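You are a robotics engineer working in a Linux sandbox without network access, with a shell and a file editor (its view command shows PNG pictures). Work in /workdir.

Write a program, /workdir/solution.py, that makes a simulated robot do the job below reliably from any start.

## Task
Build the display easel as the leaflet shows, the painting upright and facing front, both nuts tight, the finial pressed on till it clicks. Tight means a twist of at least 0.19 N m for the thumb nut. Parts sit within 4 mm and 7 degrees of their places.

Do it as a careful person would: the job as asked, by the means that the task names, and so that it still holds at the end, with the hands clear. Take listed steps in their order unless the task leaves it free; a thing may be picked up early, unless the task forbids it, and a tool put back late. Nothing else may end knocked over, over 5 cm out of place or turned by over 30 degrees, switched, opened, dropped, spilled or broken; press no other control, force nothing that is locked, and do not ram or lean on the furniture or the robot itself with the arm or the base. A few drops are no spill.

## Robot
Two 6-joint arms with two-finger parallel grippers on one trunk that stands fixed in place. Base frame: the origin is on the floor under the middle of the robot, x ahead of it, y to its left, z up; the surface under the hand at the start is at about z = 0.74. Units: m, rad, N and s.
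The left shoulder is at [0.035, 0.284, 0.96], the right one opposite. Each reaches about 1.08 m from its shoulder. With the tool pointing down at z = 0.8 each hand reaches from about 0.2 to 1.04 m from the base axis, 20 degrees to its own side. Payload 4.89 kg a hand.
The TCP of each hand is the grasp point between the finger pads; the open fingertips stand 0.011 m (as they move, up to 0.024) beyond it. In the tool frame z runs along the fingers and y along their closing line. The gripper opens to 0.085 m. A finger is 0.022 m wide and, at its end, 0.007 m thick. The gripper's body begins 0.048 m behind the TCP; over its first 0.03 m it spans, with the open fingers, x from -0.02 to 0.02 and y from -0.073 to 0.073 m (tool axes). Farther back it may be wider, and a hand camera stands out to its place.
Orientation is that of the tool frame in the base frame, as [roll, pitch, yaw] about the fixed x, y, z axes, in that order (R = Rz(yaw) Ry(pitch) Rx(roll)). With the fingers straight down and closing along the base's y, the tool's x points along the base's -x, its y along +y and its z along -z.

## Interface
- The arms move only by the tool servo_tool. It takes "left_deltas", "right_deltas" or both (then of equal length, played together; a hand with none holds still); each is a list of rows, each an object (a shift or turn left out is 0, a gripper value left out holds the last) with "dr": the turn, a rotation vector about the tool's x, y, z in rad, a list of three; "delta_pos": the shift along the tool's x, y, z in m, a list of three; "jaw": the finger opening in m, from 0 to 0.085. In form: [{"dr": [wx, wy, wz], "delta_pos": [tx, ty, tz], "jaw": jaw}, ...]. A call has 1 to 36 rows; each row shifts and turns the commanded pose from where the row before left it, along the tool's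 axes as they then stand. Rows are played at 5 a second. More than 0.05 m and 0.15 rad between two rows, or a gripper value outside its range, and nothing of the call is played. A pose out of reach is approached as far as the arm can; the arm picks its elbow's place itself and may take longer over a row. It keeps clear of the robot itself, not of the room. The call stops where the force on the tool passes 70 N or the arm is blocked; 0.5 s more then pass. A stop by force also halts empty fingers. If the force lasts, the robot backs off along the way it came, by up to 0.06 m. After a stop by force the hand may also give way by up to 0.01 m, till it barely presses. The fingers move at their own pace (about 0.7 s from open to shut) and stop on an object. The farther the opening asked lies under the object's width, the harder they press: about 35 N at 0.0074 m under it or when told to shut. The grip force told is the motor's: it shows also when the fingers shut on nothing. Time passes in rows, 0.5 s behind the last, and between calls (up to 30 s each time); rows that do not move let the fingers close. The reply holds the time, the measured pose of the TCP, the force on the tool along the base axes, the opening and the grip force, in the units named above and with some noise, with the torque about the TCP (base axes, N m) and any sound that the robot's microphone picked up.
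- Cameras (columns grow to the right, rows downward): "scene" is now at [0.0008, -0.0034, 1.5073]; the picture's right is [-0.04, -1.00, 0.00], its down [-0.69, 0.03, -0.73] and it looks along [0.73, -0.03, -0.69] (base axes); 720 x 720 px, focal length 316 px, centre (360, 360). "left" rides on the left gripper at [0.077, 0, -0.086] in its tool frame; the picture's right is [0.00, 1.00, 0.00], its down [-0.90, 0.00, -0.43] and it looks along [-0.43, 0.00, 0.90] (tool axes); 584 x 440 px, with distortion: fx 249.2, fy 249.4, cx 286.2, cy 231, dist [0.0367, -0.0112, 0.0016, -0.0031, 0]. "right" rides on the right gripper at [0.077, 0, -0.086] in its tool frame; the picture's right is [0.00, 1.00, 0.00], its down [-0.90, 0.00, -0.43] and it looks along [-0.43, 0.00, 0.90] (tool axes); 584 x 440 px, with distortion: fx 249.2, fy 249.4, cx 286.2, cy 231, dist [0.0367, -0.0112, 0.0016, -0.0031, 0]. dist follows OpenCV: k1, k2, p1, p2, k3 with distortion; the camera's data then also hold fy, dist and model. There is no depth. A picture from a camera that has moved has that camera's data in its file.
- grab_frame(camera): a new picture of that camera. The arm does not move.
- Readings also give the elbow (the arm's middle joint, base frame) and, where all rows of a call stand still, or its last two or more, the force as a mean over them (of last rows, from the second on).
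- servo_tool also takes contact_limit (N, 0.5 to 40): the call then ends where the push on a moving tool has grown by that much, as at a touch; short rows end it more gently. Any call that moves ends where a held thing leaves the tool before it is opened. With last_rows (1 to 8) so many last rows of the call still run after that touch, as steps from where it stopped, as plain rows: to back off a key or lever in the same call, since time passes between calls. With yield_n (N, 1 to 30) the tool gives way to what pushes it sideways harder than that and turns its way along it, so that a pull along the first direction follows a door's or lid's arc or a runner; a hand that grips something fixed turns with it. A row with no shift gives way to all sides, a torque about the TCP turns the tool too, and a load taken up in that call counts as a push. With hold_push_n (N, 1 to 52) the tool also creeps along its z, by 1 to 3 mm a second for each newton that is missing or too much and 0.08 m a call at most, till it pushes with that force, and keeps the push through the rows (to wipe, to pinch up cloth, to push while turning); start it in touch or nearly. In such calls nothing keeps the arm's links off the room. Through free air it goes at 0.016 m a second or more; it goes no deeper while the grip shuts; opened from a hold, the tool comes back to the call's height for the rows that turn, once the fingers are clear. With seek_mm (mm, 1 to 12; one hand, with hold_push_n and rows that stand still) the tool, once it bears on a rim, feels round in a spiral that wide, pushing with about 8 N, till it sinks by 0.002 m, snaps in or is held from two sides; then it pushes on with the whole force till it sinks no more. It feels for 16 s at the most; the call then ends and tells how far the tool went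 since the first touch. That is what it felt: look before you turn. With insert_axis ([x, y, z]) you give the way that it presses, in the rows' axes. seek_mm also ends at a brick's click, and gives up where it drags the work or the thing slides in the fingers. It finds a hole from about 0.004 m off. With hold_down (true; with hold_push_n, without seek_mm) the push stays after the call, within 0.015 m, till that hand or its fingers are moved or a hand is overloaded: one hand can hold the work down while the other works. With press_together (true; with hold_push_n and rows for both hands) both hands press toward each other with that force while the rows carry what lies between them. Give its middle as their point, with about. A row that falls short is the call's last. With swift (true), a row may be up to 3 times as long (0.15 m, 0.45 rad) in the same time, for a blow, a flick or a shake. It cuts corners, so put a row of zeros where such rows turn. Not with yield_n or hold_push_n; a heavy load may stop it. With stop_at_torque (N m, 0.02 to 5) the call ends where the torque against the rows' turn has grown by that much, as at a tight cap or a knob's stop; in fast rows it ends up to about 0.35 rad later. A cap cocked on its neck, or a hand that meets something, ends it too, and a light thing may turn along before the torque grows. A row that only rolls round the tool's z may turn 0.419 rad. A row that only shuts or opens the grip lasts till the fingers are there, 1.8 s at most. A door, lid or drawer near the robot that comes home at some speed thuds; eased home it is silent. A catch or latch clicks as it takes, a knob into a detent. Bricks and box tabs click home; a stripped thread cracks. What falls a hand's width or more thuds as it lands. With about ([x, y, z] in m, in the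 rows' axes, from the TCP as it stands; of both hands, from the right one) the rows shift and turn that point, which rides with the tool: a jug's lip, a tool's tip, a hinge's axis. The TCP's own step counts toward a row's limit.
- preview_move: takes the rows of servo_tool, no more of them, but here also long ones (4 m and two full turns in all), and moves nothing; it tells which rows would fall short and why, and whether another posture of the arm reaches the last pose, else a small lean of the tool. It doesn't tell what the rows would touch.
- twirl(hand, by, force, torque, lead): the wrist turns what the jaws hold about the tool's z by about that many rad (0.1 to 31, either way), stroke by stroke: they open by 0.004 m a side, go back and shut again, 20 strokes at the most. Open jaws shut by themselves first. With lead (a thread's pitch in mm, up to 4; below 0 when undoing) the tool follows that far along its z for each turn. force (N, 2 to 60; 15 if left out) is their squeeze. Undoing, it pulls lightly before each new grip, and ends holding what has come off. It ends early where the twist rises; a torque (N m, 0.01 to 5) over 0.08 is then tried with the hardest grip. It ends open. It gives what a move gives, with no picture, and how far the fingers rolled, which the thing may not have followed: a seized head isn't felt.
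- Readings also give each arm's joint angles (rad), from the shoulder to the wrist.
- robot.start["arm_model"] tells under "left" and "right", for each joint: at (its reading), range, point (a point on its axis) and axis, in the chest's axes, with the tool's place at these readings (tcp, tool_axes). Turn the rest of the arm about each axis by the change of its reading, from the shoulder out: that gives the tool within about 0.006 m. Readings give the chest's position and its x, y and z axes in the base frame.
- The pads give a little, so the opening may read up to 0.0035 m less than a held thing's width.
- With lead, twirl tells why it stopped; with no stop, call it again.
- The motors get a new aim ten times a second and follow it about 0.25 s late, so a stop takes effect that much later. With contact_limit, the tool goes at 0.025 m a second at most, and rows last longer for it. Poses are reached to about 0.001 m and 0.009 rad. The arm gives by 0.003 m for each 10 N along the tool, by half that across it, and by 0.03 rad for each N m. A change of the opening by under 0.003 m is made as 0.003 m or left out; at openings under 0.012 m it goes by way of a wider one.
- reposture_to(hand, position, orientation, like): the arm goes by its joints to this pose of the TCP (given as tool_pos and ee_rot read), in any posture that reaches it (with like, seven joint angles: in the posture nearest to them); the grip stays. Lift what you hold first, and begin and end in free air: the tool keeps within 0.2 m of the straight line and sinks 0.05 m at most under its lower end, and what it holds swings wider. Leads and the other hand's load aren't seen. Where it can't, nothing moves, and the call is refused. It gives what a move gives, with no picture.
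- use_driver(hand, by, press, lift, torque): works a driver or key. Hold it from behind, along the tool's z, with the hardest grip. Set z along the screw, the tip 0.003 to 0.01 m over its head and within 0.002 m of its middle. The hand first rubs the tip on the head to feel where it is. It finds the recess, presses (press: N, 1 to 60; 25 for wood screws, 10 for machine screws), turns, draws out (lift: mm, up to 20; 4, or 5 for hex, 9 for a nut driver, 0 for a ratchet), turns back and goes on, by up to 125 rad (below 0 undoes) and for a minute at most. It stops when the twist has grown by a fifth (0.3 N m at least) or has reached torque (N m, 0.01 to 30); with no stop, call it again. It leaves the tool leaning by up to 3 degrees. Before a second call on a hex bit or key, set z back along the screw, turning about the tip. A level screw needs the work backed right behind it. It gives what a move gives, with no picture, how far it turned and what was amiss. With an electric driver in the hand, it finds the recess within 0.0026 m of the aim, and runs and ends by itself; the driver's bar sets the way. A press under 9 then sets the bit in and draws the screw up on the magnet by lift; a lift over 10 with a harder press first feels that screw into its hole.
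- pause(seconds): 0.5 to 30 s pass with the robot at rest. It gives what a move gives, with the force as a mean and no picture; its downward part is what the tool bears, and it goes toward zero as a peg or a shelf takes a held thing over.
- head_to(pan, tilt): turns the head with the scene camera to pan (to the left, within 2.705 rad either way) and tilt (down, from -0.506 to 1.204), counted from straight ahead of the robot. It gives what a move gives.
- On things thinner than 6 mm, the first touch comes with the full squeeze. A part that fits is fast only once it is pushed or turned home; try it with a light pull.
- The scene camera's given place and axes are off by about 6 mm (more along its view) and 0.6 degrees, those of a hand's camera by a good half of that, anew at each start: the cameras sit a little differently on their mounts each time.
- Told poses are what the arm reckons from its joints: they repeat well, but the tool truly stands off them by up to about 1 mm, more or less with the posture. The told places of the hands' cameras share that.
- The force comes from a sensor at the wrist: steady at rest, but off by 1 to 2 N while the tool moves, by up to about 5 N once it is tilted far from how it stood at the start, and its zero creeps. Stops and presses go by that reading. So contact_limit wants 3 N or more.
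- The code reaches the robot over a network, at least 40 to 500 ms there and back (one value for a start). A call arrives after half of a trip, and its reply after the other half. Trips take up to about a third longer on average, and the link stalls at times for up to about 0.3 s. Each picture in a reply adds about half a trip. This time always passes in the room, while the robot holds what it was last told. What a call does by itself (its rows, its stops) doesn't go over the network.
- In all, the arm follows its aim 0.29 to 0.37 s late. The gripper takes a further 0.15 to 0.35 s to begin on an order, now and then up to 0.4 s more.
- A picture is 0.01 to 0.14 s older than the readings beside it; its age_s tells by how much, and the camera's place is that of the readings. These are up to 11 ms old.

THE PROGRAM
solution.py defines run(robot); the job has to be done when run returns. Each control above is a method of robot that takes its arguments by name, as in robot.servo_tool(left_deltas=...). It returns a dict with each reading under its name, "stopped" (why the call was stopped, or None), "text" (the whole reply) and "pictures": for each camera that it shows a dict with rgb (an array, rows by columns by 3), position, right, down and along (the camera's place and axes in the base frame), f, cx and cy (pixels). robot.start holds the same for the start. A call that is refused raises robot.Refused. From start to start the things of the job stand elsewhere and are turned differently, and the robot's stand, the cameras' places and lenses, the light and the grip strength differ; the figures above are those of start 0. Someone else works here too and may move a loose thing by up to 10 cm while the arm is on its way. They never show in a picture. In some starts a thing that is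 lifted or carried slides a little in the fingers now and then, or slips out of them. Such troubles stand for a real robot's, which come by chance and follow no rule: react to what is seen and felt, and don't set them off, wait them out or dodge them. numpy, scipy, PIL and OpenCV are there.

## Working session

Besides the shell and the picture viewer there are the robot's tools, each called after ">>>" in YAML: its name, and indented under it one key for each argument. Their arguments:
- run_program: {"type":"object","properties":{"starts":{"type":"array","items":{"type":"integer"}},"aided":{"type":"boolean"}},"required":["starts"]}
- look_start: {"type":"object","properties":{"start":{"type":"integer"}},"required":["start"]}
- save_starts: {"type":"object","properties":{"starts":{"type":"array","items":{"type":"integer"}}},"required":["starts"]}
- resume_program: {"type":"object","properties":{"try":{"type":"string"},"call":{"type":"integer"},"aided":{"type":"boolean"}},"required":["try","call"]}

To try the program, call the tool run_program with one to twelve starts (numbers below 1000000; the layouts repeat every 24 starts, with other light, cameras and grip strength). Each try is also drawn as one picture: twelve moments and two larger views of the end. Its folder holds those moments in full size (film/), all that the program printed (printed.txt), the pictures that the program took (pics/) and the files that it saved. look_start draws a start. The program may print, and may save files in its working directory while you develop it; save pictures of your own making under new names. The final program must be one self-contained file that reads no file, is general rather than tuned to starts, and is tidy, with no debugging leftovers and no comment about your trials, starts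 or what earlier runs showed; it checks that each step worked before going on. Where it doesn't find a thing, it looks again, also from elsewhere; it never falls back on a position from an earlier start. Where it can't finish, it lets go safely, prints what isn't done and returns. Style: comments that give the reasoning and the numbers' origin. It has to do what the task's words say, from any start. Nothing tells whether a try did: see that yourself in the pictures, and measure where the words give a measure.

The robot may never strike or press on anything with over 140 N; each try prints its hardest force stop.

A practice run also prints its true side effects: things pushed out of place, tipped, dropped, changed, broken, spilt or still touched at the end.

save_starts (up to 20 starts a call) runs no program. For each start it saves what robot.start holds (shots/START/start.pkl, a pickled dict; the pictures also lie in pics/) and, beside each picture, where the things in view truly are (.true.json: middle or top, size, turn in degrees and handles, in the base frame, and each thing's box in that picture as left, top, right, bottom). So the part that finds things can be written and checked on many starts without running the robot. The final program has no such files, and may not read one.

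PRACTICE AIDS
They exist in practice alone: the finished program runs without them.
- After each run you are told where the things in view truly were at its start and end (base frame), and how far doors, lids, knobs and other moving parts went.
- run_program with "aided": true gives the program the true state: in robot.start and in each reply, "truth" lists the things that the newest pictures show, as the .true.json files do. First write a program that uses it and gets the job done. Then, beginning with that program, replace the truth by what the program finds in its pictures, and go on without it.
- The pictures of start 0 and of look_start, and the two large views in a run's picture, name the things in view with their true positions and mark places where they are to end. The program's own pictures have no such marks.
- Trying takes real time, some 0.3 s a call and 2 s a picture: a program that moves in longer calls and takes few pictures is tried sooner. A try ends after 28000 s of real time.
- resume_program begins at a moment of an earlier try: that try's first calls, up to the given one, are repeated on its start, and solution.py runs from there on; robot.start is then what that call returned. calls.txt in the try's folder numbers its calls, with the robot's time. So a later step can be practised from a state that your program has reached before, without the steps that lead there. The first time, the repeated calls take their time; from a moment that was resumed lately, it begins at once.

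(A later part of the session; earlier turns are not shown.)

```bash
cd /workdir; cat src/i_build.py
```

```text
# ------------------------------------------------------------------------------------------------
# Building
# ------------------------------------------------------------------------------------------------

@dataclass
class Step:
    name: str
    kind: str
    side: str           # the hand that does it best
    seat: np.ndarray    # the part's place, in the base's frame
    depth: float        # how far it goes from where it first meets the easel
    looks: tuple        # azimuth and elevation of the other hand's views, for that hand on the right

    def before_seat(self, distance):
        """Pegs go in from the front, all else from above."""
        return self.seat @ (shift(y=-distance) if self.kind == 'peg' else shift(z=distance))


def on_post(x, z):
    return shift(x, POST_Y, SOCKET_FLOOR + z)


PEG_TOP = PEG_HOLE + 5.2
CLAMP_Z = PEG_TOP + 101
RAIL_TOP = SHOULDER + 12
SOCKET_LOOKS, TOP_LOOKS = ((70, 30), (120, 35)), ((30, 15), (110, 15))
STEPS = [
    # From left to right, so that no post hides the next socket from the right hand's camera.
    Step('left upright', 'upright', 'left', on_post(-POST_X, 0), BASE_TOP - SOCKET_FLOOR, SOCKET_LOOKS),
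    Step('mast', 'mast', 'left', on_post(0, 0), BASE_TOP - SOCKET_FLOOR, SOCKET_LOOKS),
    Step('right upright', 'upright', 'left', on_post(POST_X, 0), BASE_TOP - SOCKET_FLOOR, SOCKET_LOOKS),
    Step('right peg', 'peg', 'right', on_post(POST_X, PEG_HOLE) @ shift(y=-7), 17.5, ((65, 20),)),
    Step('left peg', 'peg', 'right', on_post(-POST_X, PEG_HOLE) @ shift(y=-7), 17.5, ((65, 20),)),
    Step('ledge', 'ledge', 'right', on_post(0, PEG_TOP), PIN_TIP - PEG_TOP, TOP_LOOKS),
    Step('painting', 'painting', 'right', on_post(0, PEG_TOP + 9) @ shift(y=-27.6) @ rx(-7), 14,
         ((20, 15), (60, 20))),
    Step('clamp', 'clamp', 'right', on_post(0, CLAMP_Z), PIN_TIP - CLAMP_Z, ((60, 15), (120, 15))),
    Step('rail', 'rail', 'right', on_post(0, SHOULDER), PIN_TIP - SHOULDER, TOP_LOOKS),
    Step('left nut', 'nut', 'left', on_post(-POST_X, RAIL_TOP), STUD_TIP - RAIL_TOP, TOP_LOOKS),
    Step('right nut', 'nut', 'left', on_post(POST_X, RAIL_TOP), STUD_TIP - RAIL_TOP, TOP_LOOKS),
    Step('finial', 'finial', 'left', on_post(0, MAST_TOP), PIN_TIP - MAST_TOP, TOP_LOOKS),
]
TIGHT = 0.25        # N m: the 0.19 asked for, and twice the sensor's noise
ATTEMPTS = 6
SITE = np.array([720, 10])      # both hands reach down onto all three posts of a base that stands here


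def sliding(start, pivot, turn, end):
    """The base's poses, a row apart, as it slides to a pivot, turns there, and slides on."""
    yaw = heading(start[:, 0])
    stops = np.array([[*start[:2, 3], yaw], [*pivot, yaw], [*pivot, yaw + turn], [*end[:2, 3], yaw + turn]])
    return [shift(x, y, TABLE) @ rz(angle) for first, last in itertools.pairwise(stops)
            for x, y, angle in np.linspace(first, last, int(norm((last - first) / (8, 8, 3))) + 2)[1:]]


class Builder:
    def __init__(self, robot):
        self.rig = Rig(robot)
        self.bench = Bench(self.rig)
        self.base = self.site = None
        self.built = {}

    # -- Planning --------------------------------------------------------------------------------

    def choose_site(self):
        """Where the base shall stand, facing the robot, with the fewest parts in its way."""
        bench, base = self.bench, self.bench.of_kind('base')[0]
        fixed = [thing for thing in self.rig.things if thing not in bench.loose or thing.kind in STANDS]

        def cost(pose):
            placed = Part('base', pose)
            if not bench.has_place(placed, boxes_of(fixed), 30):
                return np.inf
            in_the_way = sum(placed.boxes.gap(part.boxes) < 18 for part in bench.loose if part is not base)
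            # The nuts lie on the left, so it saves handing one over if that hand reaches both studs.
            far_stud = tool_on(HOLDS['nut'][0], pose @ on_post(POST_X + 10, STUD_TIP + 30) @ shift(y=10), 0, 0)
            return in_the_way + min(2, strain(self.rig.left, far_stud)) + (((pose[:2, 3] - SITE) / 55) ** 2).sum()

        self.site = min((shift(*SITE + (x, y), TABLE) @ rz(-90) for x in range(-30, 61, 10)
                         for y in range(-80, 81, 10)), key=cost)

    def in_the_way(self, base, swept):
        """The things that the base would come closer to on its way, or hem in at its site."""
        return [thing for thing in self.rig.things if thing is not base and (
            thing.boxes.gap(swept, 12) < min(12, thing.boxes.gap(base.boxes) - 2)
            or thing.boxes.gap(Part('base', self.site).boxes) < 18)]

    def choose_way(self, base):
        """The way to the site that asks for the fewest parts to be moved, and none that has to stay."""
        def cost(way):
            things = self.in_the_way(base, boxes_of(Part('base', pose) for pose in way[::-3]))
            return sum(1 if thing in self.bench.loose and thing.kind not in STANDS else 100 for thing in things), len(way)

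        turn = difference(base.pose, self.site)[5]
        turns = [turn, turn - 360 * np.sign(turn)][:1 + (abs(turn) > 150)]
        pivots = itertools.product(range(680, 921, 30), range(-120, 121, 30))
        return min((sliding(base.pose, *choice, self.site) for choice in itertools.product(pivots, turns)), key=cost)

    def direct_grasp(self, step, part, pose, ignored=()):
        """A grasp that takes a part from a pose straight to its seat, on the easel as it will then be."""
        site = self.base.pose if self.base else self.site
        earlier = [Part('base', site)] + [Part(done.kind, site @ done.seat) for done in STEPS[:STEPS.index(step)]]
        around = boxes_of(earlier) + self.rig.obstacles(
            [part, *ignored, *self.built.values(), self.base, *self.bench.of_kind('base')])
        way = [site @ step.before_seat(distance) for distance in np.linspace(0, step.depth + 25, 7)]
        arms = sorted(self.rig.arms, key=lambda arm: arm.side != step.side)
        grasps = [grasp for grasp in self.bench.grasps(arms, part.kind, pose) if grasp.direct]
        return best_grasp(grasps, part.kind, pose, around, way, around)

    def make_handy(self, part, step=None):
        """Moves a part to where it is out of the way and can be taken straight to its seat; one that
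        lies on its head may first have to go on its side. Tells whether there was a way to."""
        step = step or next(step for step in STEPS if step.kind == part.kind and step.name not in self.built)
        for index, rest in enumerate(RESTS.get(part.kind, FLAT)):
            gain = rest[2, 2] - part.pose[2, 2]
            spots = self.bench.spots(part, rest)
            if gain > -0.2 and self.bench.shift_to(
                    part, spots, lambda pose: (index > 0 and gain > 0.5) or self.direct_grasp(step, part, pose)):
                return True
        return False

    def free_up(self, part, step=None):
        """Makes a part handy, or else one of the neighbours that keep the fingers from it."""
        gaps = {other: other.boxes.gap(part.boxes) for other in self.bench.loose
                if other is not part and other.kind not in ('base', 'painting')}
        neighbours = sorted((other for other in gaps if gaps[other] < 25), key=gaps.get)
        if not (self.make_handy(part, step) or any(map(self.make_handy, neighbours))):
            self.bench.drag(part)

    def place_base(self):
        bench = self.bench
        base, = bench.of_kind('base')
        self.choose_site()
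        way = self.choose_way(base)
        bench.reserved = boxes_of(Part('base', pose) for pose in way[::-3])
        while blocking := self.in_the_way(base, bench.reserved):
            if blocking[0] not in bench.loose:
                raise Trouble('no way to move the base')
            self.free_up(blocking[0])
        bench.slide_base(base, way)
        bench.reserved = Boxes()
        self.rig.park(*self.rig.arms)
        views = [self.rig.aim(arm, base.middle, -arm.sign * 60, 45, 260) for arm in self.rig.arms]
        self.rig.park(*self.rig.arms)
        if Fit(list(filter(None, views)), [base], [lying(base, 3)], self.rig.things).agreement(base) < LIKELY:
            raise Astray(base)
        bench.loose.remove(base)
        self.base = base

    def fetch_outliers(self):
        """Fetches what the easel would later put out of reach."""
        for part in list(self.bench.loose):
            steps = [step for step in STEPS if step.kind == part.kind]
            if not any(self.direct_grasp(step, part, part.pose, self.bench.loose) for step in steps):
                self.make_handy(part)

    # -- Measuring -------------------------------------------------------------------------------

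    def measure(self, views, arm=None, looseness=1.0):
        """Fits the easel, and the part that an arm holds, to some views."""
        parts = [self.base, *self.built.values()]
        freedoms = [Freedom(parts, np.array((2, 2, 0.2, 0.03, 0.03, 0.8)) * looseness, self.base.pose)]
        freedoms += [Freedom([view], (0.6, 0.6, 0.6, 0.1, 0.1, 0.1)) for view in views]
        if arm:
            # The pads centre a part and square it up; along them it can slide and turn.
            spread = (2, 0.5, 2, 0, 0, 0) if arm.part.kind in ROUND_KINDS else (3, 0.7, 3, 1, 3, 1)
            freedoms.append(Freedom([arm.part], np.array(spread) * looseness, arm.pose))
        for part in self.built.values():
            if part.kind in POST_KINDS:          # they rock in their sockets
                freedoms.append(Freedom([part], (0.2, 0.2, 0.2, 1, 1, 0.7), part.pose @ shift(z=12)))
            else:
                freedoms.append(Freedom([part], (1.2, 1.2, 1, 1.5, 1, 1), part.pose @ shift(*part.shape.middle)))
        fit = Fit(views, parts + [arm.part] * bool(arm) if arm else parts, freedoms, self.rig.things)
        if arm:
            arm.in_hand = inv(arm.pose) @ arm.part.pose
        return fit

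    def target(self, step, distance=0):
        """The pose some way before a step's seat, on the easel as it stands. Posts lean, so what
        goes onto one is placed by that post, but is kept square with the base."""
        pose = self.base.pose @ step.before_seat(distance)
        if step not in STEPS[:3]:
            post = next(post for post in STEPS[:3] if post.seat[0, 3] == step.seat[0, 3])
            pose[:2, 3] = (self.built[post.name].pose @ inv(post.seat) @ step.before_seat(distance))[:2, 3]
        return pose

    def across(self, height):
        """A level frame midway between the uprights, its x running from one to the other."""
        left, right = (apply(self.built[f'{side} upright'].pose, (0, 0, height)) for side in ('left', 'right'))
        return shift(*(left + right)[:2] / 2, TABLE + SOCKET_FLOOR + height) @ rz(heading(right - left))

    def close_in(self, arm, goal):
        """Brings the held part to a pose that depends on the easel, checked by both cameras."""
        rig = self.rig
        for _ in range(4):
            rig.settle(arm, arm.tool_for(goal()))
            self.measure([rig.view('left'), rig.view('right')], arm, 0.3)
            off = difference(goal(), arm.part.pose)
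            if norm(off[:3]) < 0.7 and norm(off[3:]) < 0.7:
                break

    def line_up(self, step, arm):
        """Brings the held part to just short of where it meets the easel."""
        rig, eye = self.rig, self.rig.other(arm)
        rig.travel(arm, arm.tool_for(self.target(step, step.depth + 22)))
        point = self.target(step, step.depth + 8)[:3, 3]
        views = [rig.view(arm.side)]
        views += filter(None, (rig.aim(eye, point, -eye.sign * azimuth, elevation) for azimuth, elevation in step.looks))
        if len(views) < 2 or self.measure(views, arm).agreement(arm.part) < FAINT:
            raise Trouble(f'could not make out how the {step.name} is held')
        self.close_in(arm, lambda: self.target(step, step.depth + 5))
```

```bash
cd /workdir; cat src/g_grasp.py
```

```text
# ------------------------------------------------------------------------------------------------
# Choosing grasps
# ------------------------------------------------------------------------------------------------

@dataclass
class Hold:
    """A place on a part at which the jaws can close."""
    point: tuple                # midway between the pads, in the part's frame
    width: float
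    reach: float                # how far the pads' lowest corner goes below the point
    across: float = 90          # direction of closing, as a heading in the part's frame
    tilt: float = 0             # the best tilt of the tool when picking up
    tilts: range = range(-60, 61, 5)
    slack: float = 7            # room on each side when open
    cost: float = 0
    direct: bool = True         # good enough to put the part in with, and not only to move it about

    @property
    def opening(self):
        return self.width + 2 * self.slack


# The pads stay 1.5 mm above the table. Ledge, painting and rail are held 43 mm from the middle,
# so that the hand passes between the mast and an upright.
POST_HOLDS = [Hold((0, 0, z), 20, 5.5, 0, -12, range(-42, 61, 6), slack, abs(z - 148) / 30 + 7 / slack)
              for z in (148, 170, 120) for slack in (7, 3.5)]
POST_HOLDS += [Hold((0, 0, z), 14, 8.5, 90, -12, range(-42, 61, 6), cost=3) for z in (148, 170)]    # on its edge
POST_HOLDS += [Hold((0, 0, z), width, reach, across, 0, range(-60, 61, 15), 4.5, 4 + abs(z - 100) / 30, False)
               for z in (15, 50, 85, 185) for width, reach, across in ((20, 5.5, 0), (14, 8.5, 90))]
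STEEP = [*range(-60, -24, 5), *range(25, 61, 5)]
HOLDS = {
    # One finger's corner dips into the middle socket, the other finger takes the back face.
    'base': [Hold((0, 53.7, BASE_TOP), 42.7, 9, tilt=35, tilts=(-65, -50, -35, 35, 50, 65), slack=3.4)],
    'upright': POST_HOLDS,
    'mast': POST_HOLDS,
    # The pads keep 4 mm from the walls of the pegs' rest, which begin right behind the head.
    'peg': [Hold((0, y, 0), 16, 6.4, 0, 30, tilts, slack, 7 / slack) for slack in (7, 3.5)
            for y, tilts in ((-50, STEEP), (-54, range(-20, 21, 10)))],
    'ledge': [Hold((x, -39.7, 18), 6.5, 5, slack=4) for x in (43, -43)]
             + [Hold((x, -25.2, 10), 35.5, 7, cost=3) for x in (43, -43)]
             + [Hold((0, 6, 10), 42, 7, 0, cost=3, direct=False)],        # by its collar, to turn it over
    'clamp': [Hold((0, -26, 16), 52, 9, 0, tilt=10), Hold((0, -4, 16), 42, 9, 0, tilt=30, cost=1),
              Hold((0, -10, 16), 52, 9, cost=3)],
    'rail': [Hold((x, 0, 6), 30, 4.5) for x in (43, -43)],
    # The wrist can only screw on a nut that it holds along its own axis.
    'nut': [Hold((0, 0, 8.5), 25.5, 6, across, 0, tilts, direct=len(tilts) == 1) for across in range(0, 180, 45)
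            for tilts in ([0], (-60, -45, -30, -15, 15, 30, 45, 60))],
    'finial': [Hold((0, 0, 18), 25, 8, across, tilts=range(-60, 61, 10)) for across in range(0, 180, 45)],
    'painting': [Hold((x, 0, 91), 16, 10, tilts=range(-20, 21, 10), slack=8) for x in (43, -43)],
}
RETREAT = 40        # how far the hand draws back along its fingers once it has let go
HALF_TURN = [np.eye(4), rz(180)]
ANY_TURN = [rz(angle) for angle in range(0, 180, 30)]
ALIKE = {'upright': HALF_TURN, 'mast': HALF_TURN, 'rail': HALF_TURN, 'nut': ANY_TURN, 'finial': ANY_TURN}


@dataclass
class Grasp:
    arm: Arm
    hold: Hold
    alike: np.ndarray           # the turn of the part into itself under which the hold is meant
    in_hand: np.ndarray
    lean: float                 # a far painting is tipped toward the robot before the jaws shut
    cost: float

    @property
    def direct(self):
        """A part that lies askew would turn in the closing jaws."""
        return self.hold.direct and abs((self.in_hand @ rz(self.hold.across))[1, 0]) > np.cos(np.radians(3))

    def approach(self, pose):
        """The tool's pose when the fingers first stand round the part."""
        leaning = shift(z=92) @ rx(1.45 * self.lean) @ shift(z=-92)     # about the painting's top
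        return pose @ leaning @ self.alike @ inv(self.in_hand)

    def tool(self, pose):
        """The tool's pose when the jaws shut."""
        leaning = shift(y=-10) @ rx(self.lean) @ shift(y=10)            # about its lower edge
        return pose @ leaning @ self.alike @ inv(self.in_hand)

    def picking(self, pose):
        return [standoff(self.approach(pose)), self.approach(pose), self.tool(pose)]


def tool_on(hold, pose, flip, tilt):
    """The tool's pose for a hold, such that the pads' overlap is centred on the hold's point."""
    closing = (pose @ rz(hold.across))[:3, 0]
    if abs(closing[2]) > 0.25:
        return None
    sine, cosine = abs(np.sin(np.radians(tilt))), np.cos(np.radians(tilt))
    # Level with the point, a line crosses the pad: from its low side to its end or its other side.
    width = min(2 * PAD_HALF, hold.reach / max(sine, 1e-6))
    depth = (hold.reach - width * sine / 2) / cosine
    axes = pointing(heading(closing) - 90 + flip, tilt)
    return shift(*apply(pose, hold.point)) @ axes @ shift(
        -np.sign(tilt) * (PAD_HALF - width / 2), 0, depth - fingertip(hold.width))


def standoff(tool, distance=35):
    """The pose from which a grasp is approached: back along the fingers, and up."""
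    return shift(z=0.6 * distance) @ tool @ shift(z=-distance)


def strain(arm, *tools):
    """A cost for poses near the arm's limits or with the wrist wound up; infinite beyond them."""
    cost = 0
    for tool in tools:
        joints = solve_joints(arm.side, tool)
        if joint_margin(joints) < 2:
            return np.inf
        cost += max(0, 15 - joint_margin(joints)) / 10 + (joints[5] / 130) ** 2
    return cost / len(tools)


def grasps_at(arms, kind, pose):
    """All grasps within reach on a part at a pose, whatever may be in their way."""
    for arm, alike, hold, flip in itertools.product(arms, ALIKE.get(kind, FLAT), HOLDS[kind], (0, 180)):
        for tilt, lean in itertools.product(hold.tilts, (0, 8, 15, 22) if kind == 'painting' else (0,)):
            tool = tool_on(hold, pose @ alike, flip, tilt)
            if tool is not None:
                grasp = Grasp(arm, hold, alike, inv(tool) @ pose @ alike, lean,
                              hold.cost + abs(tilt - hold.tilt) / 12 + lean / 10 + 3 * arms.index(arm))
                grasp.cost += strain(arm, *grasp.picking(pose))
                if np.isfinite(grasp.cost):
                    yield grasp


def has_room(grasp, kind, tools, obstacles):
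    """Whether the open hand is clear of some obstacles at some poses, and of the part it takes."""
    if kind != 'base':      # whose grasp reaches into a socket
        hand = finger_boxes(grasp.hold.opening) + HAND_BODY
        if SHAPES[kind].boxes.moved(grasp.in_hand).gap(hand) < 0.5:
            return False
    return all(grasp.arm.clearance(tool, grasp.hold.opening, obstacles) > 1 for tool in tools)


def best_grasp(grasps, kind, pose, around, goals, around_goals):
    """The cheapest of some grasps that can take a part at a pose and bring it to each of some others."""
    def total(grasp):
        tools = [goal @ inv(grasp.in_hand) for goal in goals]
        tools.append(tools[0] @ shift(z=-RETREAT))
        return grasp.cost + strain(grasp.arm, *tools), tools

    for (cost, tools), grasp in sorted(((total(grasp), grasp) for grasp in grasps), key=lambda item: item[0][0]):
        if not np.isfinite(cost):
            break
        if has_room(grasp, kind, grasp.picking(pose), around) and has_room(grasp, kind, tools, around_goals):
            return grasp
    return None
```

```bash
cd /workdir; cat src/a_geometry.py src/b_parts.py src/c_arm.py
```

```text
"""Builds the display easel with two arms.

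The base is first turned to face the robot. Each part is then looked at, picked up and held just
off its seat, where both hand cameras measure it against the easel; it is put in, and the result is
checked before the next step. All measuring is done by fitting the parts' edges to the pictures.

Lengths are in mm and angles in degrees, except where the robot's interface is spoken to.
A pose is a 4 x 4 matrix; in the robot's base frame unless another frame is named.
"""
import itertools
from dataclasses import dataclass

import cv2
import numpy as np
from numpy.linalg import inv, norm
from scipy.spatial.transform import Rotation


class Trouble(Exception):
    """A step did not go as planned; it may be tried again."""


class Astray(Trouble):
    """A part has left the fingers, or is not where it was last seen."""

    def __init__(self, part):
        super().__init__(f'the {part.kind} is not where it should be')
        self.part = part


# ------------------------------------------------------------------------------------------------
# Poses and boxes
# ------------------------------------------------------------------------------------------------

def frame(axes=None, origin=(0, 0, 0)):
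    pose = np.eye(4)
    if axes is not None:
        pose[:3, :3] = axes
    pose[:3, 3] = origin
    return pose


def shift(x=0, y=0, z=0):
    return frame(origin=(x, y, z))


def _turn(i, j, angle):
    pose = np.eye(4)
    pose[i, i] = pose[j, j] = np.cos(np.radians(angle))
    pose[j, i] = np.sin(np.radians(angle))
    pose[i, j] = -pose[j, i]
    return pose


def rx(angle):
    return _turn(1, 2, angle)


def ry(angle):
    return _turn(2, 0, angle)


def rz(angle):
    return _turn(0, 1, angle)


def twist(six):
    """The pose for a shift (first three) and a rotation vector (last three)."""
    return frame(Rotation.from_rotvec(six[3:], degrees=True).as_matrix(), six[:3])


def difference(start, end):
    """Shift and rotation vector that lead from one pose to another, in the first one's axes."""
    step = inv(start) @ end
    return np.r_[step[:3, 3], Rotation.from_matrix(step[:3, :3]).as_rotvec(degrees=True)]


def apply(pose, points):
    return np.asarray(points, float) @ pose[:3, :3].T + pose[:3, 3]


def unit(vectors):
    return vectors / np.maximum(norm(vectors, axis=-1, keepdims=True), 1e-9)


def heading(vector):
    return np.degrees(np.arctan2(vector[1], vector[0]))


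CORNERS = np.array(list(itertools.product((-1, 1), repeat=3)))


class Boxes:
    """A set of boxes, each given by the pose of its middle and its half sizes."""

    def __init__(self, poses=(), halves=()):
        self.poses = np.reshape(poses, (-1, 4, 4))
        self.halves = np.reshape(halves, (-1, 3))

    def __add__(self, other):
        return Boxes(np.r_[self.poses, other.poses], np.r_[self.halves, other.halves])

    def moved(self, pose):
        return Boxes(pose @ self.poses, self.halves)

    def corners(self):
        return (np.einsum('nij,nkj->nki', self.poses[:, :3, :3], CORNERS * self.halves[:, None])
                + self.poses[:, None, :3, 3])

    def gap(self, other, far=60):
        """The least distance between two sets, by separating axes; below 0 where they overlap."""
        mine, theirs = self.corners(), other.corners()
        apart = np.maximum(mine.min(1)[:, None] - theirs.max(1), theirs.min(1) - mine.max(1)[:, None])
        i, j = np.nonzero(apart.max(2) < far)
        if not len(i):
            return far
        a, b = self.poses[i, :3, :3].transpose(0, 2, 1), other.poses[j, :3, :3].transpose(0, 2, 1)
        axes = unit(np.concatenate([a, b, np.cross(a[:, :, None], b[:, None]).reshape(-1, 9, 3)], 1))
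        between = self.poses[i, :3, 3] - other.poses[j, :3, 3]
        gaps = (np.abs(axes @ between[..., None])
                - np.abs(axes @ a.transpose(0, 2, 1)) @ self.halves[i, :, None]
                - np.abs(axes @ b.transpose(0, 2, 1)) @ other.halves[j, :, None])[..., 0]
        gaps[norm(axes, axis=2) < 0.5] = -np.inf
        return min(far, gaps.max(1).min())

    def hide(self, eye, points, grow=0.0):
        """Which points are hidden from the eye. The last 2 mm of a sight line do not count, so
        that a part is not hidden by what it rests on."""
        rays = points - eye
        rays = rays - 2 * unit(rays)
        hidden = np.zeros(len(points), bool)
        lengths = norm(rays, axis=1)
        for pose, half in zip(self.poses, self.halves + grow):
            to_box = pose[:3, 3] - eye
            close = np.flatnonzero(rays @ to_box > lengths * np.sqrt(max(to_box @ to_box - half @ half, 0)))
            start, way = -to_box @ pose[:3, :3], rays[close] @ pose[:3, :3] + 1e-9
            near, far = (-half - start) / way, (half - start) / way
            enter, leave = np.minimum(near, far).max(1), np.maximum(near, far).min(1)
            hidden[close] |= (enter < leave) & (enter < 1) & (enter > 0)
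        return hidden


# ------------------------------------------------------------------------------------------------
# Shapes
# ------------------------------------------------------------------------------------------------

def along(length):
    """Where an edge is sampled, as fractions of its length. Short edges are sampled more densely,
    as holes and ends tell the most."""
    count = int(np.ceil(1.4 * np.sqrt(length)))
    return (np.arange(count) + 1) / (count + 1)


class Block:
    """A cuboid, from a range for each axis (one number r stands for -r to r). With a taper, its
    top face is set in by that much on all sides."""

    def __init__(self, x, y, z, pose=np.eye(4), taper=0):
        low, high = np.array([(-r, r) if np.isscalar(r) else r for r in (x, y, z)], float).T
        self.pose, self.half, self.taper = pose @ shift(*(low + high) / 2), (high - low) / 2, taper
        self.box = Boxes(self.pose, self.half)

    def _half_at(self, height):
        return self.half - self.taper * (height / self.half[2] + 1) / 2 * [1, 1, 0]

    def contains(self, points):
        points = apply(inv(self.pose), points)
        return (np.abs(points) < self._half_at(points[..., 2:])).all(-1)

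    def edges(self):
        corners = apply(self.pose, CORNERS * self._half_at(CORNERS[:, 2:] * self.half[2]))
        for a, b in itertools.combinations(range(8), 2):
            if np.abs(CORNERS[a] - CORNERS[b]).sum() == 2:
                start, end = corners[[a, b]]
                for fraction in along(norm(end - start)):
                    yield start + fraction * (end - start), unit(end - start)

    def outline(self, eye):
        return ()


class Round:
    """A body of revolution about its own z, from a list of (height, radius)."""

    def __init__(self, profile, pose=np.eye(4)):
        self.profile, self.pose = np.array(profile, float), pose
        heights, radius = self.profile[:, 0], self.profile[:, 1].max()
        self.box = Block(radius, radius, (heights[0], heights[-1]), pose).box

    def contains(self, points):
        x, y, z = np.moveaxis(apply(inv(self.pose), points), -1, 0)
        return np.hypot(x, y) < np.interp(z, *self.profile.T, left=0, right=0)

    def edges(self):
        for height, radius in self.profile:
            for angle in np.linspace(0, 360, int(7 * np.sqrt(radius)), endpoint=False):
                point = self.pose @ rz(angle) @ shift(radius, 0, height)
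                yield point[:3, 3], point[:3, 1]

    def outline(self, eye):
        """Points where the sight line grazes the curved surface."""
        eye = apply(inv(self.pose), eye)
        heights, radii = self.profile.T
        slopes = np.diff(radii) / np.diff(heights)
        cosines = (radii[:-1] + slopes * (eye[2] - heights[:-1])) / max(norm(eye[:2]), 1e-6)
        angles = np.degrees(np.arccos(np.clip(cosines, -1, 1)))
        for side, k in itertools.product((-1, 1), range(len(angles))):
            turned = self.pose @ rz(heading(eye) + side * angles[k])
            start, end = apply(turned, [(radii[k], 0, heights[k]), (radii[k + 1], 0, heights[k + 1])])
            for fraction in along(norm(end - start)) if abs(cosines[k]) < 1 else ():
                yield start + fraction * (end - start), unit(end - start)
            # From one cone to the next, the outline runs along the rim between them.
            for angle in np.arange(angles[k - 1] + 5, angles[k], 10) if k else ():
                point = self.pose @ rz(heading(eye) + side * angle) @ shift(radii[k], 0, heights[k])
                yield point[:3, 3], point[:3, 1]


class Shape:
    """Solids less holes, with sample points on the edges that a camera can see."""

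    def __init__(self, solids, holes=()):
        self.solids, self.holes = solids, holes
        self.boxes = sum((solid.box for solid in solids), Boxes())
        corners = self.boxes.corners().reshape(-1, 3)
        self.middle = (corners.min(0) + corners.max(0)) / 2
        self.radius = norm(corners - self.middle, axis=1).max()
        samples = np.array([sample for body in (*solids, *holes) for sample in body.edges()])
        # Of twelve probes round a true edge, neither none, nor half, nor all lie in the solid.
        share = self._probe(samples).sum(1)
        self.samples = samples[(share > 0) & (share != 6) & (share < 12)]
        self.hull = np.array([point for solid in solids for point, _ in solid.edges()])
        scattered = np.random.default_rng(0).uniform(corners.min(0), corners.max(0), (400, 3))
        self.inside = scattered[self.contains(scattered[:, None] + CORNERS).all(1)]

    def contains(self, points):
        inside = np.any([solid.contains(points) for solid in self.solids], 0)
        for hole in self.holes:
            inside &= ~hole.contains(points)
        return inside

    def _probe(self, samples):
        points, ways = samples[:, 0], samples[:, 1]
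        first = unit(np.cross(ways, np.eye(3)[np.abs(ways).argmin(1)]))
        angles = np.radians(np.arange(15, 360, 30))[:, None]
        ring = np.cos(angles) * first[:, None] + np.sin(angles) * np.cross(ways, first)[:, None]
        return self.contains(points[:, None] + 0.2 * ring)

    def seen_from(self, eye):
        """Points and directions of the edges that the shape itself does not hide from the eye."""
        outline = [sample for solid in self.solids for sample in solid.outline(eye)]
        samples = np.r_[self.samples, np.reshape(outline, (-1, 2, 3))]
        steps = np.geomspace(0.8, 80, 16)[:, None]
        sight = samples[:, :1] + steps * unit(eye - samples[:, :1])
        return samples[~self.contains(sight).any(1)].transpose(1, 0, 2)


# ------------------------------------------------------------------------------------------------
# The kit. Sizes were measured in close views of the parts. A part's own axes are those of the
# easel it ends up in: x to the right, y to the back, z up.
# ------------------------------------------------------------------------------------------------

TABLE = 740          # height of the table's top, as the task gives it
POST_X = 85          # the outer sockets lie this far from the middle one
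POST_Y = 25          # and all three this far behind the middle of the base
SOCKET_FLOOR = 8
BASE_TOP = 32
PEG_HOLE = 52        # heights on an upright, from its foot
SHOULDER = 197.6
STUD_TIP = 220
MAST_TOP = 229       # heights on the mast
PIN_TIP = 238
FINIAL_TOP = 28
PEG_HEAD = 53        # from a peg's shoulder to its outer end
LEAN = 10            # of the ledge's floor, and so of the painting

SHAPES = {
    'base': Shape([Block(120, 75, (0, BASE_TOP))],
                  [hole for x in (-POST_X, 0, POST_X) for hole in (
                      Block(10.2, 7.2, (SOCKET_FLOOR, BASE_TOP - 1.5), shift(x, POST_Y)),
                      Block(10.2, 7.2, (BASE_TOP - 1.5, BASE_TOP), shift(x, POST_Y), taper=-1.5))]),
    'upright': Shape([Block(10, 7, (0, SHOULDER)), Round([(SHOULDER, 3), (STUD_TIP, 3)])],
                     [Round([(-7, 4), (7, 4)], shift(z=PEG_HOLE) @ rx(90))]),
    'mast': Shape([Block(10, 7, (0, MAST_TOP - 4)), Block(10, 7, (MAST_TOP - 4, MAST_TOP), taper=3),
                   Round([(MAST_TOP, 3.5), (PIN_TIP, 3.5)])]),
    'peg': Shape([Round([(-PEG_HEAD, 7), (-52, 7.8), (-40, 7.8), (-39, 7)], rx(-90)),
                  Round([(-39, 5.5), (0, 5.5)], rx(-90)),
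                  Round([(0, 3.7), (16.5, 3.7), (17.5, 2.7)], rx(-90))]),
    'ledge': Shape([Block(21, (-7.5, 16), (0, 20)), Block(110, (-16, -7.5), (0, 20)),
                    Block(110, (-36.5, -16), (0, 6)), Block(110, 10.4, (-6, 0), shift(0, -26.2, 9.8) @ rx(-LEAN)),
                    Block(110, (-43, -36.5), (0, 22))], [Block(10.4, 7.4, (0, 20))]),
    'clamp': Shape([Block(21, 16, (8.5, 24)), Block(21, (9, 16), (0, 8.5)), Block(26, (-36, -16), (8.5, 24)),
                    Block(26, (-36, -28.5), (0, 8.5))], [Block(10.4, 7.4, (8.5, 24))]),
    'rail': Shape([Block(105, 15, (0, 12))],
                  [Block(10.6, 7.6, (0, 12))] + [Round([(0, 3.5), (12, 3.5)], shift(x)) for x in (-POST_X, POST_X)]),
    'nut': Shape([Round([(0, 7.5), (3, 7.5)]), Round([(3, 12.8), (14, 12.8)])], [Round([(0, 3), (14, 3)])]),
    'finial': Shape([Round([(0, 10), (10.5, 10)]),
                     Round([(10.5, 10), (14, 11.9), (18, 12.5), (22, 11.9), (25.5, 10), (FINIAL_TOP, 7.4)])]),
    'painting': Shape([Block(75.5, 8, (0, 101.3))]),
    # Not of the kit: the painting's holder, the pegs' rest and the leaflet.
    'holder': Shape([Block(50, 30, (0, 6)), Block(50, (-18, -10), (6, 23.5)), Block(50, (10, 18), (6, 23.5))]),
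    'rest': Shape([Block(45, 16, (0, 6))] + [Block((6, 9), 16, (6, 11), shift(x) @ rz(angle))
                                             for x in (-24, 24) for angle in (0, 180)]),
    'leaflet': Shape([Block(210, (0, 3), (0, 290), rx(-24)), Block(150, (20, 190), (0, 30))]),
    'leaflet edge': Shape([Block(210, 15, (0, 10))]),
}
STANDS = {'peg': 'rest', 'painting': 'holder'}
POST_KINDS, ROUND_KINDS = ('upright', 'mast'), ('nut', 'finial')


class Part:
    def __init__(self, kind, pose):
        self.kind, self.shape, self.pose = kind, SHAPES[kind], pose

    @property
    def boxes(self):
        return self.shape.boxes.moved(self.pose)

    @property
    def middle(self):
        return apply(self.pose, self.shape.middle)


def boxes_of(parts):
    return sum((part.boxes for part in parts), Boxes())


# ------------------------------------------------------------------------------------------------
# The arms' geometry. Lengths and joint ranges are those of robot.start['arm_model']; the right
# arm is the mirror image of the left one.
# ------------------------------------------------------------------------------------------------

SHOULDER_AXIS = shift(60, 420, 960)
UPPER_ARM, FOREARM, WRIST_SIDE, WRIST_FORE, WRIST_TO_TCP = 425, 392, 134, 100, 242
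JOINT_LOW = np.array([-170, -95, 2, -66, 0, -175])      # the fifth joint is kept to one side
JOINT_HIGH = np.array([170, 112, 164, 273, 170, 175])
FLANGE = frame([[-1, 0, 0], [0, 0, -1], [0, -1, 0]])
MIRROR = {'left': np.eye(4), 'right': np.diag([1., -1, 1, 1])}
FULL_OPEN = 85
PAD_HALF = 11


def pointing(yaw=0, tilt=0):
    """Tool axes with the fingers down, then tilted forward and turned to the left."""
    return rz(yaw) @ ry(180 - tilt)


def arm_frames(side, joints):
    """Frames at the shoulder, the elbow, the three wrist joints and the TCP."""
    q0, q1, q2, q3, q4, q5 = joints
    shoulder = SHOULDER_AXIS @ rz(-q0) @ ry(q1)
    elbow = shoulder @ shift(z=UPPER_ARM) @ ry(q2)
    first = elbow @ shift(z=FOREARM) @ ry(-q3)
    second = first @ shift(y=-WRIST_SIDE)
    third = second @ shift(WRIST_FORE) @ rx(q4)
    tcp = third @ ry(q5) @ FLANGE @ shift(z=WRIST_TO_TCP)
    return MIRROR[side] @ np.array([shoulder, elbow, first, second, third, tcp]) @ MIRROR[side]


def solve_joints(side, pose):
    """The joint angles (elbow up) for a pose of the TCP, or None where it is out of reach."""
    wrist = inv(SHOULDER_AXIS) @ MIRROR[side] @ pose @ MIRROR[side] @ shift(z=-WRIST_TO_TCP)
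    radius = norm(wrist[:2, 3])
    if radius < 2 * WRIST_SIDE:
        return None
    q0 = -heading(wrist[:, 3]) - np.degrees(np.arcsin(WRIST_SIDE / radius))
    wrist = rz(q0) @ wrist
    q4 = np.degrees(np.arccos(np.clip(-wrist[1, 2], -1, 1)))
    pitch = np.degrees(np.arctan2(-wrist[0, 2], -wrist[2, 2]))
    x, _, z = wrist[:3, 3] - apply(ry(pitch), (WRIST_FORE, 0, 0))
    cosine = (x * x + z * z - UPPER_ARM ** 2 - FOREARM ** 2) / (2 * UPPER_ARM * FOREARM)
    if abs(cosine) > 1:
        return None
    q2 = np.degrees(np.arccos(cosine))
    q1 = heading((z, x)) - heading((UPPER_ARM + FOREARM * cosine, FOREARM * np.sqrt(1 - cosine ** 2)))
    roll = (ry(pitch) @ rx(q4)).T @ wrist @ FLANGE.T
    return np.array([q0, q1, q2, q1 + q2 - pitch, q4, heading(roll[0, [0, 2]])])


def joint_margin(joints):
    """How far the arm is from a joint's end, from being stretched out and from a straight wrist."""
    if joints is None:
        return -np.inf
    return min((joints - JOINT_LOW).min(), (JOINT_HIGH - joints).min(), joints[2] - 10, joints[4] - 12)


def fingertip(opening):
    """How far the fingertips stand beyond the TCP: they swing on links 57.5 mm long."""
    return np.sqrt(57.5 ** 2 - (opening / 2 - 5.7) ** 2) - 33


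# The two edges at the end of the shut fingers, when these are tilted forward.
LOWER_EDGE, UPPER_EDGE = shift(PAD_HALF, 0, fingertip(0)), shift(-PAD_HALF, 0, fingertip(0))


def finger_boxes(opening):
    """Pads, their carriers, and the links behind them, in the tool's frame."""
    inner, tip = opening / 2, fingertip(opening)
    sizes = [(PAD_HALF, (inner, inner + 7.5), (tip - 38, tip)),
             (8, (inner + 7.5, inner + 13), (tip - 50, tip - 5)),
             (13.5, (inner, inner + 30), (tip - 58, tip - 36)),
             (13.5, (20, 58 + opening / 6), (-92, tip - 50)),
             (19.5, (min(inner, 17) - 3, inner + 8), (-75, tip - 48))]
    return sum((Block(*size, rz(angle)).box for size in sizes for angle in (0, 180)), Boxes())


# Palm, round body (as an octagon), the plug on its back, the camera and the camera's stalk.
HAND_BODY = sum((block.box for block in [
    Block(30, 38, (-90, -52)), Block(39, 16, (-320, -80)), Block(16, 39, (-320, -80)),
    Block(39, 16, (-320, -80), rz(45)), Block(16, 39, (-320, -80), rz(45)),
    Block((-55, -30), 20, (-120, -60)), Block(18, 18, (-36, 0), shift(77, 0, -86) @ ry(-25.5)),
    Block((35, 80), 12, (-128, -102))]), Boxes())


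def link_boxes(side, joints):
    """Upper arm, forearm and wrist housings."""
    shoulder, elbow, first, second = arm_frames(side, joints)[:4]
    inward = (-200, 0) if side == 'left' else (0, 200)
    across = (-180, 60) if side == 'left' else (-60, 180)
    return (Block(60, inward, (0, UPPER_ARM + 60), shoulder).box + Block(50, 50, (0, FOREARM), elbow).box
            + Block(45, across, 45, first).box + Block((-60, WRIST_FORE + 45), 45, 45, second).box)
```

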